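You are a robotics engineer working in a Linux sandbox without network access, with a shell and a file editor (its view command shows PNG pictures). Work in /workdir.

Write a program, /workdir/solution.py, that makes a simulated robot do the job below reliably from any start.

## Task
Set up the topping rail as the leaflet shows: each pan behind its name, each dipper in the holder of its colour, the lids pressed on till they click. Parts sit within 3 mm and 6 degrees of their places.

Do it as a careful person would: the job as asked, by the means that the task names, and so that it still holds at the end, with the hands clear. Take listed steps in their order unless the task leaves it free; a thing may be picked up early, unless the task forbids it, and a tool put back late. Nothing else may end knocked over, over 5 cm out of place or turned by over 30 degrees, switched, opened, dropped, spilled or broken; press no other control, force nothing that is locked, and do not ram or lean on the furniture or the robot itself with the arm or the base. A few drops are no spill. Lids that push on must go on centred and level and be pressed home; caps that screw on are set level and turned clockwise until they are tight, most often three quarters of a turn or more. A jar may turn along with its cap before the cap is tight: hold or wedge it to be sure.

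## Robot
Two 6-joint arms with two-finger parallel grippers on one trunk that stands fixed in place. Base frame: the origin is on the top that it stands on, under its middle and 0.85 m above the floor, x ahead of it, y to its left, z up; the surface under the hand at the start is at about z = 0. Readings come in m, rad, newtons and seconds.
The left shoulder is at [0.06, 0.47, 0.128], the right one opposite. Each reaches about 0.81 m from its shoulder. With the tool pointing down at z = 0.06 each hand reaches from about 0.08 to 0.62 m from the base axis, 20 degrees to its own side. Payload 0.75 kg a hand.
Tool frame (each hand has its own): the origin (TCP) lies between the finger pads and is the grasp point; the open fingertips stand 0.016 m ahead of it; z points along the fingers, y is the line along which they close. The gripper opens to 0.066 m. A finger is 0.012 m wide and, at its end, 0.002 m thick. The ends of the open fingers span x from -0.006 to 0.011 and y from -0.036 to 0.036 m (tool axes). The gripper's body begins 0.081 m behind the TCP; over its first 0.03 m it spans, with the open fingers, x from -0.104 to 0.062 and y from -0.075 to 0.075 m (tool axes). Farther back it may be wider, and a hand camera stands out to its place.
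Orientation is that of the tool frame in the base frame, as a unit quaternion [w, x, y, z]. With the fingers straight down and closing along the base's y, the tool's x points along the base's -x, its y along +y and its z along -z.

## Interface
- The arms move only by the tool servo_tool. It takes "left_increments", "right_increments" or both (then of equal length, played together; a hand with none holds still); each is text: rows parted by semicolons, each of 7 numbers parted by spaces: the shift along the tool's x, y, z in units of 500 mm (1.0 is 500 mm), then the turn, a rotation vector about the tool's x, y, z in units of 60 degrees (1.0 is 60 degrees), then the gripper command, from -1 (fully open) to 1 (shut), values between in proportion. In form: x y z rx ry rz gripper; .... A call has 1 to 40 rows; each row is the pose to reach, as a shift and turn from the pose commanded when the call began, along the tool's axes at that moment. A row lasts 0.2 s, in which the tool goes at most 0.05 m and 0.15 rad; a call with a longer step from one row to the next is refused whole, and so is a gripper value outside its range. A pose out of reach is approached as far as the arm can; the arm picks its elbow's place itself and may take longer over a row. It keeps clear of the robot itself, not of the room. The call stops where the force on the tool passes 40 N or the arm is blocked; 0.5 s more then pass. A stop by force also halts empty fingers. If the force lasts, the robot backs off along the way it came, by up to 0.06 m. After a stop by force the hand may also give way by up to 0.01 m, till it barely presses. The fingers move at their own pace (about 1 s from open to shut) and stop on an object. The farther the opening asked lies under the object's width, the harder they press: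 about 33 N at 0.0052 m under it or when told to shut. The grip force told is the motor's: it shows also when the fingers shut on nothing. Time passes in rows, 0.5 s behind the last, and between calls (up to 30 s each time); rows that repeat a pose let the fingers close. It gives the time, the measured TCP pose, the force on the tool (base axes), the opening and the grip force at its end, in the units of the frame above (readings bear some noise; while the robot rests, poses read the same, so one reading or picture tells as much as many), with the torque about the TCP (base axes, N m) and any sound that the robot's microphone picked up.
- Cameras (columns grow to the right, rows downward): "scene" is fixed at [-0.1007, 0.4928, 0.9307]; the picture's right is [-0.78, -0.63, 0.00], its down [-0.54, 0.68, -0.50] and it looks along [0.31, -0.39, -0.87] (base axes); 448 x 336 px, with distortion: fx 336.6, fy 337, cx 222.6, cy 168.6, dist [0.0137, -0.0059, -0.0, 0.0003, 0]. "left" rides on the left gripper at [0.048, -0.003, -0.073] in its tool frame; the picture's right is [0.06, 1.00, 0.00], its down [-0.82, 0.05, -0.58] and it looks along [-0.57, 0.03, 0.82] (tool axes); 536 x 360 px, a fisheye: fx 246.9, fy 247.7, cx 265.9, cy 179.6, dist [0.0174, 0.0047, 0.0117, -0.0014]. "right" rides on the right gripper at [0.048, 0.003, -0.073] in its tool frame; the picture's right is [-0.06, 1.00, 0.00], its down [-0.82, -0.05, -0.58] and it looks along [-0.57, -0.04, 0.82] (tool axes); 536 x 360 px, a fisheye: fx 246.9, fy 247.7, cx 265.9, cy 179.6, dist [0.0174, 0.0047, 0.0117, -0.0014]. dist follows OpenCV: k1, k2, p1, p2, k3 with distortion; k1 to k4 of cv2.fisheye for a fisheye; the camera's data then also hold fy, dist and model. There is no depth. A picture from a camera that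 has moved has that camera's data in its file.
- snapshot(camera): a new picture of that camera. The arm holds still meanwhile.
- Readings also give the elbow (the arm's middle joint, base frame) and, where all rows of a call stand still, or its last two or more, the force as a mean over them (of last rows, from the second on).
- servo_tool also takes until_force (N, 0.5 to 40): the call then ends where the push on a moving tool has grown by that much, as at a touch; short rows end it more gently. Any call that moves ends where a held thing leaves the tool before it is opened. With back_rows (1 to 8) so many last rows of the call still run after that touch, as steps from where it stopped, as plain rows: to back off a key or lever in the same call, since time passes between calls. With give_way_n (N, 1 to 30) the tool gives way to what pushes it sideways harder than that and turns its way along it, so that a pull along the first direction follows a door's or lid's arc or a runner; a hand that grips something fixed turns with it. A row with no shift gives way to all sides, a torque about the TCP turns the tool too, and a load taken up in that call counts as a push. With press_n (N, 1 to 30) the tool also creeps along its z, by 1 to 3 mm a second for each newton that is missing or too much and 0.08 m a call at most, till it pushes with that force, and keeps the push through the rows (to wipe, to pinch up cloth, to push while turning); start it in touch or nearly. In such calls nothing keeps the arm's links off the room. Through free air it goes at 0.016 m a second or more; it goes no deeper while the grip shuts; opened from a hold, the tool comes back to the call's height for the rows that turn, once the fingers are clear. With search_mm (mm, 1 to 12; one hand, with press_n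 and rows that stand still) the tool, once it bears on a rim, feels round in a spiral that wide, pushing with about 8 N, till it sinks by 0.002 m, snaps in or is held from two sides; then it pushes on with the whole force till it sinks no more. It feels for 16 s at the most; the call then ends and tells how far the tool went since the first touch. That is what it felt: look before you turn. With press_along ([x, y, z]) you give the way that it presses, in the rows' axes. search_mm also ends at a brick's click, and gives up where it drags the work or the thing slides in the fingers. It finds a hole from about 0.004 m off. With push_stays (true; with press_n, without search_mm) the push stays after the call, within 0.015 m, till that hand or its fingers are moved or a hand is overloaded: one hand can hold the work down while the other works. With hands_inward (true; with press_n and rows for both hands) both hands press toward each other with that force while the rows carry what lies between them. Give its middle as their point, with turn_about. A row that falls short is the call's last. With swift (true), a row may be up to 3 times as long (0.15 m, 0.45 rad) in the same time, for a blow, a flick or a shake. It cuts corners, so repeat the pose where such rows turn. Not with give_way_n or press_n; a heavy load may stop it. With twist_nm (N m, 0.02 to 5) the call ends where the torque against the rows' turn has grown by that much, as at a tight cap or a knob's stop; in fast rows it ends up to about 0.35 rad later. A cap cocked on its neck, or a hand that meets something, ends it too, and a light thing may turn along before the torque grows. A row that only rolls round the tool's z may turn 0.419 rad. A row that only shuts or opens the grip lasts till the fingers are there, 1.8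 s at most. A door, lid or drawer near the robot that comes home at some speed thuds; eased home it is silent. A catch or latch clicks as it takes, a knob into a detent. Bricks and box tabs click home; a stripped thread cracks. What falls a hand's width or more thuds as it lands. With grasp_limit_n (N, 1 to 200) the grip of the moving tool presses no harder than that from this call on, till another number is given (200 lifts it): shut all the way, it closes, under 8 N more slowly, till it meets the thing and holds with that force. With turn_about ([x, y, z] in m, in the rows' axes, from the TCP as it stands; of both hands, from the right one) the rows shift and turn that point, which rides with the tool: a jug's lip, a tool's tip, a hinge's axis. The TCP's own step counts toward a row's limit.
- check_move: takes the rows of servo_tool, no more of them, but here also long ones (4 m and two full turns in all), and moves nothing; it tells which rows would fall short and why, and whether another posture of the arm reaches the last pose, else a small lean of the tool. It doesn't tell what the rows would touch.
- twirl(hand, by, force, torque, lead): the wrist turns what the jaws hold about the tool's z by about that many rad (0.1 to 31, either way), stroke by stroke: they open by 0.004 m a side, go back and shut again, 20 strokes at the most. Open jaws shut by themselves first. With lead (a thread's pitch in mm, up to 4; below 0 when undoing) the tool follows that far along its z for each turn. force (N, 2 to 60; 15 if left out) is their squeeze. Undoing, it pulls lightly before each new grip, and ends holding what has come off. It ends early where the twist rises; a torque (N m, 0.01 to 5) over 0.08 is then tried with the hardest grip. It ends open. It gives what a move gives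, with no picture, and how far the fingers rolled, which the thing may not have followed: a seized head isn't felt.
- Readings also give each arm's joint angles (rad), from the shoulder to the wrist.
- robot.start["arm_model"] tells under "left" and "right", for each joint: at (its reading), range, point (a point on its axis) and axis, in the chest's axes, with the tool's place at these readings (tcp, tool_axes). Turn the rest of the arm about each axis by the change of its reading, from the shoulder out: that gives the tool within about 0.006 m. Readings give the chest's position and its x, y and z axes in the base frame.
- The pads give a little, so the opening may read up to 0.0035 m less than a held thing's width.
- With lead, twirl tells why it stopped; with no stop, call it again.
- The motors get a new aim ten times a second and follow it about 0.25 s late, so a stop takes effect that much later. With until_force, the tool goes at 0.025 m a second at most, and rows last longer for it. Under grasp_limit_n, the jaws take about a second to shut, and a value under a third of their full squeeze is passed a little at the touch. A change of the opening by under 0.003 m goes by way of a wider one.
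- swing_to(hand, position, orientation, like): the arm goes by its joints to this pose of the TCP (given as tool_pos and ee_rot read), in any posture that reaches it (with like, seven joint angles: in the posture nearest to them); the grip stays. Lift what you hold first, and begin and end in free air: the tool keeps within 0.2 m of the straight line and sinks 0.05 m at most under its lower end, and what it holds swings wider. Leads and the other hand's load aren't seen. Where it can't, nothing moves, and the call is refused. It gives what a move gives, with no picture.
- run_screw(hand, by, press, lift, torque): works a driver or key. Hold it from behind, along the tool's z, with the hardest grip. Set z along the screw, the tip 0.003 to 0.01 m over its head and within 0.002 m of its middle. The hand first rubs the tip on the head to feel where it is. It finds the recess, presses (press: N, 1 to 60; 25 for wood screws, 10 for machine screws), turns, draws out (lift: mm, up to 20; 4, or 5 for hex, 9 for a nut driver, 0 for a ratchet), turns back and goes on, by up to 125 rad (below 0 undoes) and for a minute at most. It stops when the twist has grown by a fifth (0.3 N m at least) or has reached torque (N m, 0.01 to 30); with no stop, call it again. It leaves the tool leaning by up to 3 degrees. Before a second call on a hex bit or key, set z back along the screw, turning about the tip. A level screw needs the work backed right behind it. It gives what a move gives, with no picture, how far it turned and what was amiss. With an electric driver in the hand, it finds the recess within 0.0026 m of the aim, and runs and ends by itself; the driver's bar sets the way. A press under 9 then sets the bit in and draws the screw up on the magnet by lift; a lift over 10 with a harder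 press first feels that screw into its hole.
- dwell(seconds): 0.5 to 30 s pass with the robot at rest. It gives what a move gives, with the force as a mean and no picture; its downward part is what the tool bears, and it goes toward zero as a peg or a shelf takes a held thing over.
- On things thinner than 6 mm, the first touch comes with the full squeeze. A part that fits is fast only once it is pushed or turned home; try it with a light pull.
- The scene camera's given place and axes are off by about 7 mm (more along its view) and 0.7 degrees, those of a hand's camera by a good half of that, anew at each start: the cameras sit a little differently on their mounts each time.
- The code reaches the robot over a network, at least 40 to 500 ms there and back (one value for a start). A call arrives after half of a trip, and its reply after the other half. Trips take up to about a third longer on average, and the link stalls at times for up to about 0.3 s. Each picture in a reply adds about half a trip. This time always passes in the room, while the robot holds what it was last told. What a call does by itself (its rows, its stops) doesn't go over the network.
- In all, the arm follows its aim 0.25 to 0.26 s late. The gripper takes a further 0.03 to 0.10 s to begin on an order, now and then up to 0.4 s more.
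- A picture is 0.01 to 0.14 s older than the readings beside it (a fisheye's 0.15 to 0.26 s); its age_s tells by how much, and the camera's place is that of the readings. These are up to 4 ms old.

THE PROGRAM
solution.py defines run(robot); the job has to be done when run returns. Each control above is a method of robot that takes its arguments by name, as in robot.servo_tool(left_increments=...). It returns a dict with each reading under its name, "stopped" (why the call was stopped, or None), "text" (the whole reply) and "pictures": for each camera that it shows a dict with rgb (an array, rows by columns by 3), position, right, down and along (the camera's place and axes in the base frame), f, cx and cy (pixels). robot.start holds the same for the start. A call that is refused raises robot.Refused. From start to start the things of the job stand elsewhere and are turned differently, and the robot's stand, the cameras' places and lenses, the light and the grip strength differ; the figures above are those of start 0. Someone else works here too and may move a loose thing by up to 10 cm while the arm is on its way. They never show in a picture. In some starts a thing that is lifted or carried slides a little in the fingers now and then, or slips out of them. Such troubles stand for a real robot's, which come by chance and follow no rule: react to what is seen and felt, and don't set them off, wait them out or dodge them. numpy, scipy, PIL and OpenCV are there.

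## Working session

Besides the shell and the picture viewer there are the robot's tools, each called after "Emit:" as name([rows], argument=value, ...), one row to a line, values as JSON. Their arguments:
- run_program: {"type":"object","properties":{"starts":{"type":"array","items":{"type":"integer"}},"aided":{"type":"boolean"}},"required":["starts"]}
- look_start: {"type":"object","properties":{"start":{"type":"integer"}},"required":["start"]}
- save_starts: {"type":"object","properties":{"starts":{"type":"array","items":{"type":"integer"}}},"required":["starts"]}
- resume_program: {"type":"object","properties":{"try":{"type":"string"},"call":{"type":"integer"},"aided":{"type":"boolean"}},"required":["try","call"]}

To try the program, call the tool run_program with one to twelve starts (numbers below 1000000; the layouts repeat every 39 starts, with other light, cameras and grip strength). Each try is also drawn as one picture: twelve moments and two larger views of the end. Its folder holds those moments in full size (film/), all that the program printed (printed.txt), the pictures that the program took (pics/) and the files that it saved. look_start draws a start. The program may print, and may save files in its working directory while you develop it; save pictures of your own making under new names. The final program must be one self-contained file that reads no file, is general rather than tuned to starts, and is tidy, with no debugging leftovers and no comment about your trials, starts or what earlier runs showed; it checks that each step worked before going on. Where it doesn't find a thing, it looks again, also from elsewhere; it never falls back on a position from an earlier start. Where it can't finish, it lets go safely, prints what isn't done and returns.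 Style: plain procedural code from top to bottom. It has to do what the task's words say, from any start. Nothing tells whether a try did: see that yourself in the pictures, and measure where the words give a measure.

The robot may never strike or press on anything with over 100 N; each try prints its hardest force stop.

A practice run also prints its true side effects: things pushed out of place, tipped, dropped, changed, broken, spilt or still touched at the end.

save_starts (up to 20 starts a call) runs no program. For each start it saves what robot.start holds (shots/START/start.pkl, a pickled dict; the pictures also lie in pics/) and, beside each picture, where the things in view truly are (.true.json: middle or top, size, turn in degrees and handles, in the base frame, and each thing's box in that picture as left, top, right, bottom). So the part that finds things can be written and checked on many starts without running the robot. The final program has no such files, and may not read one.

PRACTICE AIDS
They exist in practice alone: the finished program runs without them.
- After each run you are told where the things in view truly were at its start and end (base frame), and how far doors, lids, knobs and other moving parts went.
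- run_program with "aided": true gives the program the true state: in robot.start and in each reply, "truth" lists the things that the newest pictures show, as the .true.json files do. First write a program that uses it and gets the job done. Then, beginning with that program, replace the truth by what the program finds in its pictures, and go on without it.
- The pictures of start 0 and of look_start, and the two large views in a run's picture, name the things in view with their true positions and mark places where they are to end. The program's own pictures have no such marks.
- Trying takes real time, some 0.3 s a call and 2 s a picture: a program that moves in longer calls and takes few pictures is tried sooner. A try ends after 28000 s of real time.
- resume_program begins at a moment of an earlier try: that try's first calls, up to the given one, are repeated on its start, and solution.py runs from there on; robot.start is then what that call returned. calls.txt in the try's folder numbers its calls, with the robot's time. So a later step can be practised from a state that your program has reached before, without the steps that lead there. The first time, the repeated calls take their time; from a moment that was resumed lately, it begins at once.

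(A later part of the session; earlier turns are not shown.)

```bash
cd /workdir; cat src/d_see.py src/e_find.py
```

```text
# ---------------------------------------------------------------- pictures

SLOPE_UNIT = 0.01


def to_pixels(view, camera, points):
    X = (points - camera[:3, 3]) @ camera[:3, :3]
    r = np.hypot(X[..., 0], X[..., 1]) + 1e-12
    angle = np.arctan2(r, X[..., 2])
    scale = angle * np.polyval(view["bend"], np.minimum(angle, 1.3) ** 2) / r
    return view["middle"] + view["focal"] * X[..., :2] * scale[..., None]


def look_up(image, pixels):
    shape = pixels.shape[:-1]
    found = cv2.remap(image, pixels.reshape(shape[0], -1, 2).astype(np.float32), None, cv2.INTER_LINEAR)
    return found.reshape(shape + image.shape[2:])


def soft_step(values, low, high):
    return np.clip((values - low) / (high - low), 0, 1)


def colour_maps(rgb):
    """How well each pixel fits each colour, from 0 to 1."""
    r, g, b = cv2.split(cv2.GaussianBlur(rgb.astype(np.float32), (0, 0), 1.0))
    light = (r + g + b) / 3
    total = 3 * light + 15
    red = soft_step((r - g - np.abs(g - b)) / total, 0.02, 0.09)
    plain = 1 - soft_step(np.ptp([r, g, b], axis=0) / total, 0.07, 0.12)
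    return {"red": red, "yellow": soft_step((g - b - 2 * np.maximum(g - r, 0)) / total, 0.07, 0.15) * (1 - red),
            "blue": soft_step((b - r) / total, 0.12, 0.22), "green": soft_step((g - np.maximum(r, b)) / total, 0.03, 0.08),
            "black": soft_step(-light, -52, -32) * (1 - red), "white": soft_step(light, 110, 160) * plain,
            "paper": soft_step(light, 95, 130) * soft_step((r - b) / total, -0.02, 0.0)}


def softened(rgb):
    return cv2.GaussianBlur(16 * np.sqrt(rgb.astype(np.float32) + 8), (0, 0), 0.7)


def make_view(picture, hand, opening, errors):
    """A hand camera's picture with its lens, the motors' angles, its slopes and the part clear of the fingers."""
    left, _, right = np.linalg.svd(np.c_[picture["right"], picture["down"], picture["along"]])
    rgb = np.asarray(picture["rgb"])
    view = {"hand": hand, "joints": joints_at(hand, pose(picture["position"], left @ right) @ inverse(MOUNT[hand])),
            "bend": np.r_[picture["dist"][::-1], 1], "middle": np.array([picture["cx"], picture["cy"]]),
            "focal": np.array([picture["f"], picture["fy"]]), "rgb": rgb}
    rows, columns = np.indices(rgb.shape[:2])
    hidden = (np.hypot(columns - picture["cx"], rows - picture["cy"]) > 1.1 * picture["f"]).astype(np.uint8)
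    for side in (-1, 1):
        outline = to_pixels(view, true_mount(hand, errors), finger_points(opening, side))
        cv2.fillConvexPoly(hidden, cv2.convexHull(np.round(outline).astype(np.int32)), 1)
    view["clear"] = 1 - cv2.dilate(hidden, np.ones((7, 7), np.uint8)).astype(np.float32)
    slopes = [cv2.Sobel(softened(rgb), cv2.CV_32F, 1 - k, k, scale=0.125) for k in (0, 1)]
    view["slopes"] = [np.round(slope / SLOPE_UNIT).astype(np.int16) for slope in slopes]
    view["grain"] = 0.5 * np.median(np.sqrt((slopes[0] ** 2).mean(2))[view["clear"] > 0])
    view["camera"] = true_camera(hand, view["joints"], errors)
    return view


def shadowed(eye, points, solids):
    """Which points lie behind one of the boxes (pose, low corner, high corner), seen from eye."""
    hit = np.zeros(len(points), bool)
    for T, low, high in solids:
        start = (eye - T[:3, 3]) @ T[:3, :3]
        way = (points - eye) @ T[:3, :3] + 1e-12
        a, b = (np.array(low) + 4e-4 - start) / way, (np.array(high) - 4e-4 - start) / way
        enter, leave = np.minimum(a, b).max(1), np.maximum(a, b).min(1)
        hit |= (enter < leave) & (enter < 1) & (leave > 0)
    return hit


def solids_of(shape, T):
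    return [(T, low, high) for low, high in shape["opaque"]]


def visible_edges(view, shape, T, others):
    """The edge points that a view shows: places, pixels, pixel normals, and pixels moved per step of T."""
    rows, camera, eye = shape["edges"], view["camera"], view["camera"][:3, 3]
    points = carry(T, rows[:, :3])
    along, first, second = (rows[:, k:k + 3] @ T[:3, :3].T for k in (3, 6, 9))
    sight = unit(eye - points)
    front1, front2 = (first * sight).sum(1) >= 0, (second * sight).sum(1) >= 0
    outline = front1 != front2
    side = unit(np.cross(along, sight))
    side *= np.sign((side * (first + second)).sum(1))[:, None]
    points = points + rows[:, 12:13] * np.where(outline[:, None], side, unit(first + second))
    keep = (outline | front1 & (rows[:, 13] == 0)) & (np.abs((along * sight).sum(1)) < 0.96)
    pixels = to_pixels(view, camera, points)
    keep &= look_up(view["clear"], pixels[:, None])[:, 0] > 0.99
    keep &= ~shadowed(eye, points, solids_of(shape, T) + others)
    points, pixels, along = points[keep], pixels[keep], along[keep]
    motion = (to_pixels(view, camera, points[:, None] + 1e-5 * np.eye(3)) - pixels[:, None]) / 1e-5
    tangent = unit(np.einsum("ni,nij->nj", along, motion))
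    normal = np.c_[tangent[:, 1], -tangent[:, 0]]
    gain = np.einsum("nij,nj->ni", motion, normal)
    return points, pixels, normal, np.c_[gain, np.cross(points - T[:3, 3], gain)]


def edge_peaks(view, pixels, normal, reach):
    """Offsets (pixels along the normal) and strengths of the strongest edges near each point."""
    steps, count = np.arange(-reach, reach + 1), np.arange(len(pixels))[:, None]
    tangent = np.c_[-normal[:, 1], normal[:, 0]]
    grid = (pixels[:, None, None] + steps[None, :, None, None] * normal[:, None, None]
            + np.arange(-2, 3)[None, None, :, None] * tangent[:, None, None])
    slope = sum(look_up(view["slopes"][k], grid).mean(2) * normal[:, k, None, None] for k in (0, 1))
    slope = SLOPE_UNIT * np.sqrt((slope ** 2).mean(2)) * (look_up(view["clear"], grid[:, :, 2]) > 0.5)
    inner = slope[:, 1:-1]
    peaks = np.where((inner > slope[:, :-2]) & (inner >= slope[:, 2:]), inner, 0)
    best = np.argsort(-peaks, 1)[:, :5]
    before, at, after = slope[count, best], slope[count, best + 1], slope[count, best + 2]
    shift = np.clip(0.5 * (before - after) / np.minimum(before - 2 * at + after, -1e-6), -0.5, 0.5)
    return steps[best + 1] + shift, np.maximum(peaks[count, best] - view["grain"], 0)


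def matched(offsets, strengths, expected, spread):
    """The offset that each point is drawn to, and its weight (0 to 1)."""
    share = strengths / (strengths + 2) * np.exp(-0.5 * ((offsets - expected[:, None]) / spread) ** 2)
    total = share.sum(1) + 1e-9
    return (share * offsets).sum(1) / total, np.minimum(1, 1.3 * total / (total + 0.3))


def spread_of(across, up, tilt, yaw):
    """Covariance of a pose's step, from its deviations in m and degrees."""
    return np.diag(np.r_[across, across, up, np.radians([tilt, tilt, yaw])] ** 2)


def likely_poses(views, shape, T, spread, others):
    """A few poses, drawn at random about T, at which many of the shape's edges meet edges of the pictures."""
    draws = np.random.default_rng(0).standard_normal((2000, 6)) * np.linspace(0, 1.5, 2000)[:, None] ** 0.5
    steps, merit = draws @ np.linalg.cholesky(spread).T, 0.0
    turns, count = Rotation.from_rotvec(steps[:, 3:]).as_matrix(), 0
    for view in views:
        points, _, normal, _ = visible_edges(view, shape, T, others)
        if len(points) < 8:
            continue
        pick = slice(None, None, 1 + len(points) * len(views) // 200)
        moved = (points[pick] - T[:3, 3]) @ turns.transpose(0, 2, 1) + T[:3, 3] + steps[:, None, :3]
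        pixels = to_pixels(view, view["camera"], moved)
        slope = sum(look_up(cv2.GaussianBlur(view["slopes"][k], (0, 0), 2.0), pixels) * normal[pick, k, None]
                    for k in (0, 1))
        slope = SLOPE_UNIT * np.sqrt((slope ** 2).mean(2))
        merit = merit + (slope / (slope + 1.5) * look_up(view["clear"], pixels)).sum(1)
        count += pixels.shape[1]
    best = np.argsort(-merit / max(count, 1) + 0.002 * (draws ** 2).sum(1))[:4]
    return [nudged(T, steps[k]) for k in best]


def snap_to_edges(views, shape, T, prior, spread, others, widths):
    """Draws T onto the pictures' edges. Gives the pose, its information matrix and the share of matched points."""
    stiffness, information, share = np.linalg.inv(spread), np.zeros((6, 6)), 0.0
    for width in widths:
        found = []
        for view in views:
            _, pixels, normal, gain = visible_edges(view, shape, T, others)
            if len(pixels) >= 8:
                found.append((gain,) + edge_peaks(view, pixels, normal, int(2.5 * width + 2)))
        if not found:
            return T, np.zeros((6, 6)), 0.0
        gain, offsets, strengths = (np.vstack(column) for column in zip(*found))
        step, pull, trust = np.zeros(6), stiffness @ gap(prior, T), 0.3 / width ** 2
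        for _ in range(5):
            offset, weight = matched(offsets, strengths, gain @ step, width)
            information = trust * gain.T @ (gain * weight[:, None])
            step = np.linalg.solve(information + stiffness, trust * gain.T @ (weight * offset) + pull)
        T, share = nudged(T, step), weight.sum() / (len(weight) + 5)
    return T, information, share


def fit(views, shape, T, spread, others=()):
    """The pose near T (within spread) at which the shape best fits the views, as snap_to_edges gives it."""
    others, tries = list(others), []
    for start in [T] + likely_poses(views, shape, T, spread, others):
        found, _, share = snap_to_edges(views, shape, start, T, spread, others, (3.0, 2.0, 1.3))
        step = gap(found, T)
        tries.append((share - 0.003 * step @ np.linalg.solve(spread, step), found))
    return snap_to_edges(views, shape, max(tries, key=lambda t: t[0])[1], T, spread, others, (1.3, 1.0, 1.0))


# ---------------------------------------------------------------- finding things from above
# Pictures are laid onto level planes over the counter; a shape's marks are then slid over these maps.

CELL, DIRECTIONS, MARGIN = 0.002, 12, 125
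MAP_X, MAP_Y = np.arange(-0.06, 0.72, CELL), np.arange(-0.76, 0.66, CELL)


def edge_layers(image, grain):
    """Edge strength (0 to 1) of a map for each direction of the edge."""
    dx, dy = (cv2.Sobel(image, cv2.CV_32F, k, 1 - k, scale=0.125) for k in (0, 1))
    xx, xy, yy = (cv2.blur((a * b).mean(2), (3, 3)) for a, b in ((dx, dx), (dx, dy), (dy, dy)))
    angle = (np.arange(DIRECTIONS, dtype=np.float32) * np.pi / DIRECTIONS)[:, None, None]
    across = np.sqrt(np.abs(xx * np.sin(angle) ** 2 - xy * np.sin(2 * angle) + yy * np.cos(angle) ** 2))
    strength = np.maximum(across - 1.5 * np.roll(across, DIRECTIONS // 2, 0) - 0.5 * grain, 0)
    return strength / (strength + 1.0)


def map_of(views, name, z, others):
    """The mean of the views' edges or of one colour (0 to 255), laid onto the plane at height z."""
    total = np.zeros((DIRECTIONS if name == "edge" else 1, len(MAP_X), len(MAP_Y)), np.float32)
    weights = np.full(total.shape[1:], 0.03, np.float32)
    for view in views:
        eye = view["camera"][:3, 3]
        window = tuple(slice(*np.searchsorted(axis, [at - 0.3, at + 0.3])) for axis, at in zip((MAP_X, MAP_Y), eye))
        points = np.stack(np.broadcast_arrays(MAP_X[window[0], None], MAP_Y[window[1]], z), -1)
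        pixels, few = to_pixels(view, view["camera"], points), points[::4, ::4]
        open_to_view = ~shadowed(eye, few.reshape(-1, 3), others).reshape(few.shape[:2])
        weight = look_up(view["clear"], pixels) * cv2.resize(open_to_view.astype(np.float32), points.shape[1::-1])
        weight = cv2.erode(weight, np.ones((3, 3))) * ((eye[2] - z) / np.linalg.norm(points - eye, axis=2)) ** 6
        if name == "edge":
            layers = edge_layers(look_up(softened(view["rgb"]), pixels), view["grain"])
        else:
            layers = look_up(colour_maps(view["rgb"])[name], pixels)
        total[(slice(None),) + window] += layers * weight
        weights[window] += weight
    layers = [cv2.convertScaleAbs(cv2.GaussianBlur(layer / weights, (0, 0), 0.7), alpha=255) for layer in total]
    return np.pad(layers, ((0, 0), (MARGIN, MARGIN), (MARGIN, MARGIN)))


def candidates(views, marks, others, maps, count, yaws=range(0, 360, 4), level=0.003):
    """The best places for a set of marks, as (merit, pose), best first. maps keeps the maps made so far."""
    best = np.full((len(MAP_X), len(MAP_Y)), -1, np.float32)
    best_yaw = np.zeros_like(best)
    for yaw in np.radians(yaws):
        merit, turn = np.zeros_like(best), spin(2, yaw)
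        for name, rows, weight in marks:
            part = np.zeros_like(best)
            for row in rows:
                key = (name, round(row[2] + level, 3))
                if key not in maps:
                    maps[key] = map_of(views, *key, others)
                i, j = MARGIN + np.round((turn @ row[:3])[:2] / CELL).astype(int)
                layer = round((yaw + np.arctan2(row[4], row[3])) / np.pi * DIRECTIONS) % DIRECTIONS if name == "edge" else 0
                part += maps[key][layer, i:i + len(MAP_X), j:j + len(MAP_Y)]
            merit += part * np.float32(weight / len(rows) / 255)
        best_yaw[merit > best] = yaw
        best = np.maximum(best, merit)
    found = []
    for _ in range(count):
        i, j = np.unravel_index(best.argmax(), best.shape)
        found.append((best[i, j], flat(MAP_X[i], MAP_Y[j], level, best_yaw[i, j])))
        best[np.hypot(MAP_X[:, None] - MAP_X[i], MAP_Y - MAP_Y[j]) < 0.03] = -1
    return found
```

```bash
cd /workdir; cat src/f_move.py
```

```text
# ---------------------------------------------------------------- room for the hand

HAND_BODY = np.vstack([shell(*part) for part in (box(0.032, 0.076, -0.108, -0.078, 0.002), box(0.028, 0.03, -0.15, -0.11, -0.01),
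                                                 box(0.032, 0.024, -0.135, -0.083, -0.073),
                                                 box(0.014, 0.012, -0.097, -0.069, 0.048))])
PARKED = {hand: pose((0.27, 0.47 * SIDE[hand], 0.27), pointing(0)) for hand in HANDS}
COUNTER = (pose(), *box(2, 2, -1, 0))


def column(x, y, radius, top):
    return [(flat(x, y, 0, yaw), *box(radius, 0.414 * radius, 0, top)) for yaw in np.arange(4) * np.pi / 4]


# The robot's own mast and feet.
BODY = (column(0, 0, 0.046, 0.06) + [(pose(), *box(0.14, 0.03, 0, 1.0, -0.112))]
        + [part for hand in HANDS for size in ((0.1, 0.02), (0.06, 0.15)) for part in column(*SHOULDER[hand][:2], *size)])


def stacked(solids):
    """Boxes as arrays of axes, middles and half sizes."""
    return (np.array([T[:3, :3] for T, _, _ in solids]), np.array([carry(T, (a + b) / 2) for T, a, b in solids]),
            np.array([(b - a) / 2 for _, a, b in solids]))


def distances(points, boxes):
    """Each point's distance from the nearest box (below zero inside); far boxes count as 0.07 m away."""
    axes, middles, halves = boxes
    low, high = points.min(0), points.max(0)
    reach = (np.abs(axes) @ halves[..., None])[..., 0] + (high - low) / 2 + 0.07
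    near = (np.abs(middles - (low + high) / 2) < reach).all(1)
    beyond = np.abs((points - middles[near, None]) @ axes[near]) - halves[near, None]
    return (np.linalg.norm(np.maximum(beyond, 0), axis=2) + np.minimum(beyond.max(2), 0)).min(0, initial=0.07)


def obstacles(job, hand, but=None):
    """Everything but one thing that this hand must keep off, with the other arm parked."""
    solids = [COUNTER, (pose(), *box(0.22, 0.085, 0.13, 0.7, 0.16, -0.47 * SIDE[hand]))] + BODY
    solids += [(thing["pose"], *part) for thing in job["things"] if thing is not but for part in thing["shape"]["solid"]]
    return stacked(solids)


def finger_room(T, opening, boxes):
    return distances(carry(T, np.vstack([finger_points(opening, side) for side in (-1, 1)])), boxes).min()


def foot_room(hand, T, opening):
    """How far the fingers are from the room about the arm's foot that the robot keeps them out of."""
    points = carry(T, np.vstack([finger_points(opening, side) for side in (-1, 1)]))
    return np.linalg.norm(points[points[:, 2] < 0.095, :2] - SHOULDER[hand][:2], axis=1).min(initial=1) - 0.111


def arm_room(job, hand, T, boxes):
    """Clearance of the hand's body, the wrist and the forearm."""
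    elbow = elbow_and_tool(hand, motor_joints(hand, T, job["errors"][hand]))[0]
    wrist = carry(T, [0, 0, -WRIST_TO_TCP])
    links = np.vstack([carry(T, [0, 0, -0.17]), np.linspace(wrist, elbow, 9)[:7]])
    return min(distances(carry(T, HAND_BODY), boxes).min(), distances(links, boxes).min() - 0.033)


def strain(job, hand, T, spare=0.0):
    """How awkward a pose is for the arm: 0 when easy, infinite when the joints haven't so much to spare."""
    joints = motor_joints(hand, T, job["errors"][hand])
    slack = min(np.minimum(joints - JOINT_LOW, JOINT_HIGH - joints).min() - 0.03, (joints[2] - 0.4) / 2, joints[4] - 0.2)
    return np.inf if slack < spare else 4 * max(0.0, 1 - joints[2]) ** 2 + max(0.0, 0.7 - joints[4])


# ---------------------------------------------------------------- ways

def polar(job, hand, T):
    """A pose as bearing and distance from the shoulder, height, roll (the wrist's way round) and lean."""
    x, y = T[:2, 3] - SHOULDER[hand][:2]
    M, bearing = T[:3, :3] @ pointing(0), np.arctan2(y, x)
    wrist = SIDE[hand] * motor_joints(hand, T, job["errors"][hand])[5]
    roll = wrist + (yaw_of(M) - bearing - wrist + np.pi) % (2 * np.pi) - np.pi
    return np.r_[bearing, np.hypot(x, y), T[2, 3], roll, Rotation.from_matrix(spin(2, -yaw_of(M)) @ M).as_rotvec()[:2]]


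def from_polar(hand, p):
    place = np.r_[SHOULDER[hand][:2] + p[1] * np.array([np.cos(p[0]), np.sin(p[0])]), p[2]]
    return pose(place, spin(2, p[0] + p[3]) @ Rotation.from_rotvec([p[4], p[5], 0]).as_matrix() @ pointing(0))


def way_through(hand, stops, stride=0.03):
    way = []
    for a, b in zip(stops, stops[1:]):
        d = b - a
        rows = max(np.linalg.norm([d[0] * max(a[1], b[1]), d[1], d[2]]) / stride,
                   np.linalg.norm([d[0] + d[3], d[4], d[5]]) / 0.125, abs(d[3]) / 0.15)
        way += [from_polar(hand, p) for p in np.linspace(a, b, int(np.ceil(rows)) + 1)[1:]]
    return way or [from_polar(hand, stops[-1])]


def detours(ends, hang):
    """Stops to try between two polar poses: straight up and over, then none, then others drawn at random."""
    for height, radius in product((0.108, 0.135, 0.16, 0.19), (1.0, 0.5, 0.44)):
        yield [np.r_[p[0], min(p[1], radius), max(p[2], height + hang), p[3:]] for p in ends]
    yield []
    random = np.random.default_rng(0)
    for _ in range(300):
        height, radius, stops = random.uniform(0.1, 0.2) + hang, random.uniform(0.35, 0.7), []
        for p in ends:
            aside = p + random.normal(0, 1, 6) * [0.03, 0.015, 0, 0.05, 0.05, 0.05]
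            aside[2] += random.uniform(0, 0.8) * max(0.0, height - p[2])
            stops.append([aside, np.r_[aside[0], min(aside[1], radius), max(p[2], height), aside[3:]]])
        yield stops[0] + stops[1][::-1]


def find_way(job, hand, start, goal, boxes, opening, load=None):
    """Poses from start to goal that keep clear, with the load's points (tool frame) too; None if there are none."""
    def room(T):
        gaps = [arm_room(job, hand, T, boxes), finger_room(T, opening, boxes)]
        return min(gaps if load is None else gaps + [distances(carry(T, load), boxes).min()])

    def safety(T):
        wanted = min(0.018, *(there + 0.2 * np.linalg.norm(T[:3, 3] - end[:3, 3]) for end, there in rooms))
        return (room(T) - touching) / (wanted - touching) if strain(job, hand, T) < np.inf else 0.0

    rooms = [(T, room(T)) for T in (start, goal)]
    touching = min(0.0, *(there - 0.002 for _, there in rooms))
    ends = [polar(job, hand, T) for T in (start, goal)]
    hang = FINGERTIP + 0.025 if load is None else max(FINGERTIP, start[2, 3] - carry(start, load)[:, 2].min())
    best, best_way = 0.3, None
    for stops in detours(ends, hang):
        way, least = way_through(hand, ends[:1] + stops + ends[1:]), 0.9
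        for T in way:
            least = min(least, safety(T))
            if least <= best:
                break
        if least > best:
            best, best_way = least, way
        if best == 0.9:
            break
    note("way", hand, len(stops), best) if best < 0.9 else None #dbg
    return best_way


# ---------------------------------------------------------------- moving
# The joints sag and stick. So each is aimed beyond its goal: by its sag, by its friction in the direction in which
# it last went (its heading), and by a trim that is learnt anew at each place of work.

LOADS = {"pack": 0.7, "bar": 0.4, "pan": 1.0, "lid": 0.2, "dipper": 0.25}
HOP, LEAST_HOP = 0.024, np.array([6, 22, 20, 9, 15, 8]) * 1e-3
EASING = (1, 1, 0.7, 0.45, 0.26, 0.12, 0.035, 0, 0)


class Trouble(Exception):
    """A step that didn't work."""


def call(job, control, **arguments):
    try:
        reply = getattr(job["robot"], control)(**arguments)
    except job["robot"].Refused as refusal:
        raise Trouble(f"the robot refused: {refusal}") from None
    job["reading"].update(reply)
    job["heard"] += str(reply.get("heard", ""))
    note("heard", job["robot"].count, reply["heard"]) if "heard" in reply else None #dbg
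    return reply


def read_pose(job, hand):
    w, x, y, z = job["reading"][hand + "_ee_rot"]
    return pose(job["reading"][hand + "_tool_pos"], Rotation.from_quat([x, y, z, w]).as_matrix())


def read_joints(job, hand):
    return joints_at(hand, nudged(read_pose(job, hand), job["offset"][hand]))


def read_opening(job, hand):
    return job["reading"][hand + "_grip_width"]


def tool_now(job, hand):
    return true_tool(hand, read_joints(job, hand), job["errors"][hand])


def start_afresh(job, hand):
    """Takes the arm's readings as what it was last told."""
    job["aim"][hand], job["goal"][hand] = read_pose(job, hand), tool_now(job, hand)
    job["joints"][hand], job["heading"][hand] = read_joints(job, hand), np.zeros(6)


def rows_text(job, hand, poses, opening):
    """The rows for servo_tool or check_move; their turns run on smoothly, also past half a turn."""
    grip, rows, last = np.clip(1 - 2 * opening / WIDEST, -1, 1), [], np.zeros(3)
    for T in poses:
        shift, turn = gap(inverse(job["aim"][hand]) @ T, pose()).reshape(2, 3)
        last = min((turn, turn - 2 * np.pi * unit(turn)), key=lambda other: np.linalg.norm(other - last))
        rows.append(" ".join(f"{v:.5f}" for v in (*shift / 0.5, *np.degrees(last) / 60, grip)))
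    return {hand + "_increments": ";".join(rows)}


def in_reach(job, hand, way, opening):
    """Asks the robot whether the hand can go this way from where it is."""
    rows = rows_text(job, hand, [tool_at(hand, motor_joints(hand, T, job["errors"][hand])) for T in way], opening)
    text = call(job, "check_move", **rows)["text"]
    note("REACH", len(way), text[:12], text[text.find("("):][:100]) if "short" in text else None #dbg
    return "short" not in text


def play(job, hand, aims):
    """Sends the motors through these poses."""
    rows, last = [], job["aim"][hand]
    for aim in aims:
        step = gap(aim, last)
        count = int(max(np.linalg.norm(step[:3]) / 0.048, np.linalg.norm(step[3:]) / 0.145)) + 1
        rows += [nudged(last, step * (k + 1) / count) for k in range(count)]
        last = aim
    for first in range(0, len(rows), 20):
        reply = call(job, "servo_tool", **rows_text(job, hand, rows[first:first + 20], job["opening"][hand]))
        job["aim"][hand] = rows[first:first + 20][-1]
        if reply["stopped"] or "out of reach" in reply["text"]:
            note("STOP", job["robot"].count, hand, reply["stopped"], [line for line in reply["text"].splitlines() if "out of reach" in line]) #dbg
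            start_afresh(job, hand)
            raise Trouble(f"the {hand} arm was stopped: {reply['stopped'] or 'out of reach'}")


def lead(job, hand, joints):
    load = LOADS[job["held"][hand]["kind"]] if job["held"][hand] else 0.0
    reach = np.linalg.norm((carry(tool_at(hand, joints), [0, 0, -0.12]) - SHOULDER[hand])[:2])
    sag = np.array([0, 0.01 - (0.035 + 0.018 * load) * reach, -0.002 - 0.008 * load, 0, 0, 0])
    friction = np.array([0.003, 0.004 + 0.014 * reach + 0.003 * load, 0.006 + 0.002 * load, 0.003, 0.004, 0.004])
    return sag + job["heading"][hand] * friction + job["trim"][hand]


def drive(job, hand, rows, goal):
    """Takes the joints through these rows of angles, which end with the tool at goal."""
    aims = []
    for joints in rows:
        job["heading"][hand] = np.clip(job["heading"][hand] + (joints - job["joints"][hand]) / 0.0015, -1, 1)
        job["joints"][hand] = joints
        aims.append(tool_at(hand, joints + lead(job, hand, joints)))
    job["goal"][hand] = goal
    play(job, hand, aims)


def follow(job, hand, way):
    drive(job, hand, [motor_joints(hand, T, job["errors"][hand]) for T in way], way[-1])


def size_of(step):
    return max(np.linalg.norm(step[:3]), 0.12 * np.linalg.norm(step[3:]))


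def eased(start, goal):
    """Poses on the straight line to goal, ever closer together."""
    step = gap(start, goal)
    count = int(np.sqrt(size_of(step) / 0.00045)) + 1
    return [nudged(goal, step * (k / count) ** 2) for k in range(count - 1, 0, -1)] + [goal, goal]


def slide(job, hand, goal):
    follow(job, hand, eased(job["goal"][hand], goal))


def miss_of(T, goal):
    """How far a pose is from goal, with less regard to its height."""
    step = gap(goal, T)
    return max(np.linalg.norm(step[:2]), 0.25 * abs(step[2]), 0.07 * np.linalg.norm(step[3:]))


def settle(job, hand, goal, within, tries=4):
    """Comes down onto goal, each time from the same side and with a better trim, until the tool is there."""
    joints, above = (motor_joints(hand, T, job["errors"][hand]) for T in (goal, raised(goal, HOP)))
    hop = job["side"][hand] * np.maximum(job["side"][hand] * (above - joints), LEAST_HOP)
    for attempt in range(tries):
        step = gap(job["goal"][hand], raised(goal, HOP))
        count = int(size_of(step) / 0.017)
        way = [nudged(raised(goal, HOP), step * k / (count + 1)) for k in range(count, 0, -1)]
        rows = [motor_joints(hand, T, job["errors"][hand]) for T in way]
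        drive(job, hand, rows + [joints + share * hop for share in EASING], goal)
        note("  settle", job["robot"].count, gap(goal, tool_now(job, hand)) * 1e3, (joints - read_joints(job, hand)) * 1e3) #dbg
        correction = np.clip(joints - read_joints(job, hand), -0.015, 0.015)
        if job["reading"][hand + "_force"][2] > 11 and gap(tool_now(job, hand), goal)[2] > 0.0035:
            raise Trouble(f"the {hand} hand bears on something")
        if miss_of(tool_now(job, hand), goal) < within:
            return
        job["trim"][hand] = np.clip(job["trim"][hand] + (0.6 if attempt else 0.9) * correction, -0.03, 0.03)
    if miss_of(tool_now(job, hand), goal) > 0.004:
        raise Trouble(f"the {hand} hand doesn't get to its goal")


def set_opening(job, hand, opening):
    job["opening"][hand] = opening
    play(job, hand, [job["aim"][hand]] * 2)


def park(job, hand):
    if job["goal"][hand] is not PARKED[hand]:
        go(job, hand, PARKED[hand])


def go(job, hand, goal):
    """Takes a hand to a pose round whatever is in the way, after parking the other one."""
    if goal is not PARKED[hand]:
        park(job, OTHER[hand])
    held = job["held"][hand]
    load = carry(held["in_hand"], held["shape"]["hull"]) if held else None
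    way = find_way(job, hand, job["goal"][hand], goal, obstacles(job, hand, held), read_opening(job, hand), load)
    if way is None:
        raise Trouble(f"no free way for the {hand} hand")
    joints, above = (motor_joints(hand, T, job["errors"][hand]) for T in (goal, raised(goal, 0.001)))
    job["side"][hand], job["trim"][hand] = np.where(above < joints, -1, 1), np.zeros(6)
    last = gap(([job["goal"][hand]] + way)[-2], goal)
    follow(job, hand, way[:-1] + [nudged(goal, share * last) for share in (0.4, 0.12)] + [goal, goal])
    note("  went", job["robot"].count, gap(goal, tool_now(job, hand)) * 1e3) if held else None #dbg


def rise(job, hand, height):
    """Lifts the hand straight up by height, or as far as it easily gets."""
    lifts = [raised(job["goal"][hand], share * height) for share in (1, 0.8, 0.6, 0.4, 0.2)]
    slide(job, hand, next((T for T in lifts if strain(job, hand, T, 0.02) < np.inf), job["goal"][hand]))


def look(job, hand):
    picture = call(job, "snapshot", camera=hand)["pictures"][hand]
    view = make_view(picture, hand, read_opening(job, hand), job["errors"][hand])
    offset = gap(tool_at(hand, view["joints"]), read_pose(job, hand))
    job["offset"][hand] = 0.7 * job["offset"][hand] + 0.3 * offset
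    view["call"] = job["robot"].count #dbg
    return view
```

```bash
cd /workdir; cat src/g_survey.py
```

```text
# ---------------------------------------------------------------- calibration on the rail

RAIL = SHAPES["rail", None]
SIGHTING_NOISE = np.diag([0.0003 ** 2] * 3 + [0.0012 ** 2] * 3)


def rail_by_rings(view):
    """The rail's pose in one view of an uncalibrated camera, found from its red and yellow holders."""
    ring, hole = circle(0, 0, 0.027, 0.0225), np.vstack([circle(0, 0, 0.027, r, n=8) for r in (0.008, 0.036)])
    red, yellow = (candidates([view], [(colour, ring, 1), (colour, hole, -1)], [], {}, 4, yaws=[0])
                   for colour in ("red", "yellow"))
    fits = []
    for red_merit, at_red in red:
        for yellow_merit, at_yellow in yellow:
            x, y = (at_red - at_yellow)[:2, 3]
            if min(red_merit, yellow_merit) > 0.25 and abs(np.hypot(x, y) - 0.09) < 0.014:
                guess = flat(*at_yellow[:2, 3], 0, np.arctan2(y, x)) @ pose((0, -HOLDER_Y, 0))
                fits.append(fit([view], RAIL, guess, spread_of(0.004, 0.01, 3, 2.5)))
    return max(fits, key=lambda found: found[2], default=(None, None, 0.0))


def rail_slopes(hand, joints, errors, seen):
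    """How the rail's pose as a camera sees it changes with all that is calibrated."""
    base, J = true_camera(hand, joints, errors) @ seen, np.zeros((6, 37))
    for k, step in enumerate(1e-5 * np.eye(17)):
        J[:, 17 * HANDS.index(hand) + k] = gap(true_camera(hand, joints, errors + step) @ seen, base) / 1e-5
    J[[0, 1, 5], [34, 35, 36]] = -1
    return base, J


def calibrate(job, rail, sightings):
    """Fits both arms' errors and the rail's pose to the sightings. Gives their covariance and each misfit."""
    stiffness = np.r_[ERROR_SIZES, ERROR_SIZES, 1, 1, 1] ** -2.0
    for _ in range(5):
        H, misfits = np.diag(stiffness), []
        pull = -stiffness * np.r_[job["errors"]["left"], job["errors"]["right"], 0, 0, 0]
        for hand, joints, seen, information in sightings:
            there, J = rail_slopes(hand, joints, job["errors"][hand], seen)
            miss, W = gap(there, rail["pose"]), np.linalg.solve(np.eye(6) + information @ SIGHTING_NOISE, information)
            misfits.append(miss @ W @ miss)
            W = W / (1 + misfits[-1] / 20)
            H, pull = H + J.T @ W @ J, pull - J.T @ W @ miss
        step = np.linalg.solve(H, pull)
        job["errors"] = {hand: job["errors"][hand] + step[17 * k:17 * k + 17] for k, hand in enumerate(HANDS)}
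        rail["pose"] = nudged(rail["pose"], np.r_[step[34:36], 0, 0, 0, step[36]])
    return np.linalg.inv(H), np.array(misfits)


def camera_at(place, axes):
    """The tool pose that has the camera at this place."""
    return pose(np.array(place) - axes @ [0.048, 0, -0.073], axes)


def viewpoints(job, hand, target, count, distances_away):
    """Safe poses of varied roll and lean from which the hand's camera sees a point."""
    random, boxes, found = job["random"], obstacles(job, hand), []
    for k in range(count):
        for attempt in range(200):
            roll = 2 * np.pi * (k + random.uniform(-0.02, 0.02) * attempt + 0.5) / count - np.pi
            bearing = np.arctan2(*(target - SHOULDER[hand])[1::-1])
            axes = pointing(bearing + roll, random.uniform(-0.5, 0.3), random.uniform(-0.35, 0.35))
            sight = axes @ spin(1, -random.uniform(0.2, 0.4)) @ UP
            T = camera_at(target - random.uniform(*distances_away) * sight, axes)
            if (T[2, 3] > 0.165 and strain(job, hand, T, 0.1) < 0.4 and arm_room(job, hand, T, boxes) > 0.03
                    and overreach(job, T) < max(0.0, target[0] - back_line(job)) + 0.001):
                found.append(T)
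                break
    return found


def back_line(job):
    """Whatever isn't part of the job stands at the back of the counter, in line with the leaflet."""
    return min((thing["pose"][0, 3] - 0.03 for thing in job["things"] if thing["kind"] == "leaflet"), default=0.47)


def overreach(job, T):
    points = carry(T, HAND_BODY)
    return max(0.0, points[points[:, 2] < 0.36, 0].max(initial=0.0) - back_line(job))


def tour(job, hand, poses):
    """Views from as many of the poses as the hand can get to."""
    for T in poses:
        if strain(job, hand, T, 0.07) < np.inf:
            try:
                go(job, hand, T)
            except Trouble as trouble:
                note("tour", trouble) #dbg
                continue
            yield look(job, hand)


def new_thing(kind, colour, T):
    return {"kind": kind, "colour": colour, "shape": SHAPES[kind, colour], "pose": T, "place": None}


def learn_arms(job):
    """Finds the rail and calibrates each arm on pictures of it. Gives the pictures."""
    views, sightings, rail, covariance = [], [], None, None
    for hand in HANDS:
        good = 0
        for attempt in range(5):
            middle = carry(rail["pose"], [0, 0, 0.04]) if rail else np.array([0.32, -0.04 + 0.04 * attempt, 0.04])
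            for view in tour(job, hand, viewpoints(job, hand, middle, 5, (0.22, 0.33))):
                views.append(view)
                share = 0.0
                if any(sighting[0] == hand for sighting in sightings):
                    J = rail_slopes(hand, view["joints"], job["errors"][hand], inverse(view["camera"]) @ rail["pose"])[1]
                    T, information, share = fit([view], RAIL, rail["pose"], 2 * J @ covariance @ J.T + 9 * SIGHTING_NOISE)
                if share < 0.6:
                    T, information, share = rail_by_rings(view)
                note("cal", hand, view["call"], share) #dbg
                if share >= 0.6:
                    if rail is None:
                        rail = new_thing("rail", None, flat(*T[:2, 3], 0, yaw_of(T)))
                        job["things"].append(rail)
                    sightings.append((hand, view["joints"], inverse(view["camera"]) @ T, information))
                    covariance, misfits = calibrate(job, rail, sightings)
                    good = sum(sighting[0] == hand and misfit < 25 for sighting, misfit in zip(sightings, misfits))
            if good >= 9:
                break
        if good < 5:
            raise Trouble(f"the {hand} camera didn't find the rail")
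    note("misfits", misfits, "rail", rail["pose"][:2, 3], np.degrees(yaw_of(rail["pose"])), job["errors"]["left"] * 1e3, job["errors"]["right"] * 1e3) #dbg
    job["rail"] = rail
    return [dict(view, camera=true_camera(view["hand"], view["joints"], job["errors"][view["hand"]])) for view in views]


# ---------------------------------------------------------------- the survey

# Where the camera goes (x, y, z) and the hand's yaw and lean in degrees.
SURVEY = {"left": [(0.27, 0.10, 0.35, 0, -15), (0.37, 0.12, 0.30, 20, 0), (0.36, 0.30, 0.34, 0, -15),
                   (0.25, 0.40, 0.34, 0, -15), (0.17, 0.25, 0.33, -60, -25), (0.10, 0.24, 0.33, -130, -20),
                   (0.17, 0.06, 0.33, -160, -20), (0.33, 0.09, 0.30, -110, -15)],
          "right": [(0.27, -0.11, 0.35, 0, -15), (0.38, -0.13, 0.30, -20, 0), (0.47, -0.32, 0.33, 0, -10),
                    (0.40, -0.56, 0.33, 0, -15), (0.28, -0.52, 0.33, -20, -20), (0.28, -0.32, 0.33, 30, -20),
                    (0.12, -0.28, 0.33, 130, -20), (0.14, -0.10, 0.33, 160, -20), (0.33, -0.13, 0.30, 110, -15)]}
WANTED = {("leaflet", None): 1, **{("pan", colour): 1 for colour in SLOT_X}, ("pack", None): 2, ("lid", None): 3,
          **{("dipper", colour): 1 for colour in SLOT_X}, ("bar", None): 2}


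def survey_poses(hand, shift=0.0):
    return [camera_at((x - shift, y, z), pointing(np.radians(yaw) + 10 * shift, np.radians(lean)))
            for x, y, z, yaw, lean in SURVEY[hand]]


def screens(job, but=None):
    """The opaque boxes of all things but one."""
    return [solid for thing in job["things"] if thing is not but for solid in solids_of(thing["shape"], thing["pose"])]


def best_views(views, shape, T, others, count=5):
    def worth(view):
        away = np.linalg.norm(view["camera"][:3, 3] - T[:3, 3])
        return len(visible_edges(view, shape, T, others)[0]) / away ** 2 if away < 0.6 else 0

    return sorted(views, key=worth)[-count:]


def cap_sign(views, T, others):
    """How plainly the views show a cap at the end of an ice pack to which T's x points; below zero for none."""
    x, y = np.meshgrid(np.arange(0.055, 0.0615, 0.001), np.linspace(-0.018, 0.018, 37))
    points, flanks, signs = carry(T, np.stack([x, y, np.full_like(x, 0.012)], -1)), np.abs(y[:, 0]) > 0.0095, []
    for view in views:
        eye, pixels = view["camera"][:3, 3], to_pixels(view, view["camera"], points)
        sight = carry(inverse(T), eye) - [0.055, 0, 0.012]
        if (np.linalg.norm(sight) < 0.42 and unit(sight)[0] > -0.15 and abs(unit(sight)[1]) < 0.6
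                and look_up(view["clear"], pixels).min() > 0.99 and not shadowed(eye, points[::6, 3], others).any()):
            tone = look_up(softened(view["rgb"]), pixels).reshape(len(y), -1)
            slope, mean = np.polyfit(y[flanks, 0], tone[flanks], 1)
            rest = (tone - y[:, :1] * slope - mean) ** 2
            signs.append(np.sqrt(rest[np.abs(y[:, 0]) < 0.0075].mean()) / (np.sqrt(rest[flanks].mean()) + 0.5))
    return np.log(np.median(signs or [3.0]) / 3 + 0.01)


def search(job, views, least, level=0.003):
    """Adds the missing things that the views show at this level with at least this score. Gives doubtful places."""
    maps, doubtful = {}, []
    for kind, colour in dict.fromkeys(missing(job)):
        shape, others, found = SHAPES[kind, colour], screens(job), []
        taken = [(thing["pose"], *part) for thing in job["things"] for part in thing["shape"]["opaque"]]
        if level < 0.01:
            taken += [(thing["pose"], low - 0.02 * UP, high + 0.02 * UP) for thing in job["things"]
                      for low, high in thing["shape"]["solid"] if not (job["lost"] and thing is job["rail"])]
        taken = stacked(BODY + taken)
        for merit, T in candidates(views, shape["marks"], solids_of(RAIL, job["rail"]["pose"]), maps, 25, level=level):
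            if (merit < 0.5 or len(found) > 5 or distances(carry(T, shape["core"]), taken).min() < -0.004
                    or level > 0.01 and not is_on_rail(job, {"pose": T})):
                continue
            tilt = 3 if kind == "pack" or job["lost"] else 0.5
            spread = spread_of(0.003, 0.003, tilt, 6 if kind in ("dipper", "leaflet") else 3)
            T, _, share = fit(best_views(views, shape, T, others), shape, T, spread, others)
            note("  cand", kind, colour, T[:3, 3] * 1e3, round(np.degrees(yaw_of(T))), "%.2f %.2f" % (merit, share)) #dbg
            found.append((merit + share + 0.35 * (kind == "leaflet"), T))
        for score, T in sorted(found, key=lambda entry: -entry[0]):
            twin = any(np.linalg.norm(thing["pose"][:3, 3] - T[:3, 3]) < 0.02 for thing in job["things"])
            if twin or (kind, colour) not in missing(job):
                continue
            if score > least:
                note("found", kind, colour, T[:3, 3] * 1e3, round(np.degrees(yaw_of(T))), "tilt %.1f" % np.degrees(tilt_of(T)), "%.2f" % score) #dbg
                job["things"].append(new_thing(kind, colour, T))
            elif score > 1.2:
                doubtful.append((score, T[:3, 3]))
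    return [point for _, point in sorted(doubtful, key=lambda entry: -entry[0])]


def search_closely(job, views, level=0.003):
    """Takes what the views show plainly, and looks closer at the doubtful places before it takes any more."""
    for point in search(job, views, 1.65, level)[:2 + len(missing(job))]:
        views += look_at(job, hands_for(point)[0], point, 3, (0.2, 0.25))
    search(job, views, 1.45, level)


def missing(job):
    known = [(thing["kind"], thing["colour"]) for thing in job["things"]]
    return [name for name, count in WANTED.items() for _ in range(count - known.count(name))]


def hands_for(point):
    return sorted(HANDS, key=lambda hand: np.linalg.norm(point - SHOULDER[hand]))


def look_at(job, hand, point, count, distances_away):
    return list(tour(job, hand, viewpoints(job, hand, point, count, distances_away)))


def find_caps(job, views):
    """Turns each loose ice pack's frame so that its x points to the cap; looks closer where that isn't plain."""
    for pack in (thing for thing in job["things"] if thing["kind"] == "pack" and not thing["place"]):
        for attempt in range(3):
            ends, point = (pack["pose"], pack["pose"] @ flat(0, 0, 0, np.pi)), pack["pose"][:3, 3]
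            signs = [cap_sign(views, T, screens(job, pack)) for T in ends]
            note("cap", np.array(signs)) #dbg
            pack["pose"] = ends[np.argmax(signs)]
            if max(signs) > 0.3 and np.ptp(signs) > 0.8:
                break
            views = views + look_at(job, hands_for(point)[attempt == 1], point, 3, (0.22, 0.27))


def search_rail(job, views):
    """Finds the rail anew after it was shifted. Tells whether the views show it."""
    rail, fits = job["rail"], []
    yaws = np.degrees(yaw_of(rail["pose"])) + np.arange(-30, 31, 1.5)
    others = [solid for thing in job["things"] if thing is not rail and not is_on_rail(job, thing)
              for solid in solids_of(thing["shape"], thing["pose"])]
    for _, T in candidates(views, RAIL["marks"], [], {}, 3, yaws, 0.0):
        fits.append(fit(best_views(views, RAIL, T, others), RAIL, T, spread_of(0.004, 0.0007, 0.15, 1.5), others))
    T, _, share = max(fits, key=lambda found: found[2])
    note("search rail", [round(f[2], 2) for f in fits], gap(T, rail["pose"]) * 1e3) #dbg
    if share > 0.56:
        move_rail(job, T)
    return share > 0.56


def on_rail(job, T):
    return inverse(job["rail"]["pose"]) @ T


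def is_on_rail(job, thing):
    x, y = on_rail(job, thing["pose"])[:2, 3]
    return abs(x) < 0.14 and abs(y) < 0.088 and not any(thing is held for held in job["held"].values())


def move_rail(job, T):
    for thing, seat in [(thing, on_rail(job, thing["pose"])) for thing in job["things"] if is_on_rail(job, thing)]:
        thing["pose"] = T if thing is job["rail"] else T @ seat
```

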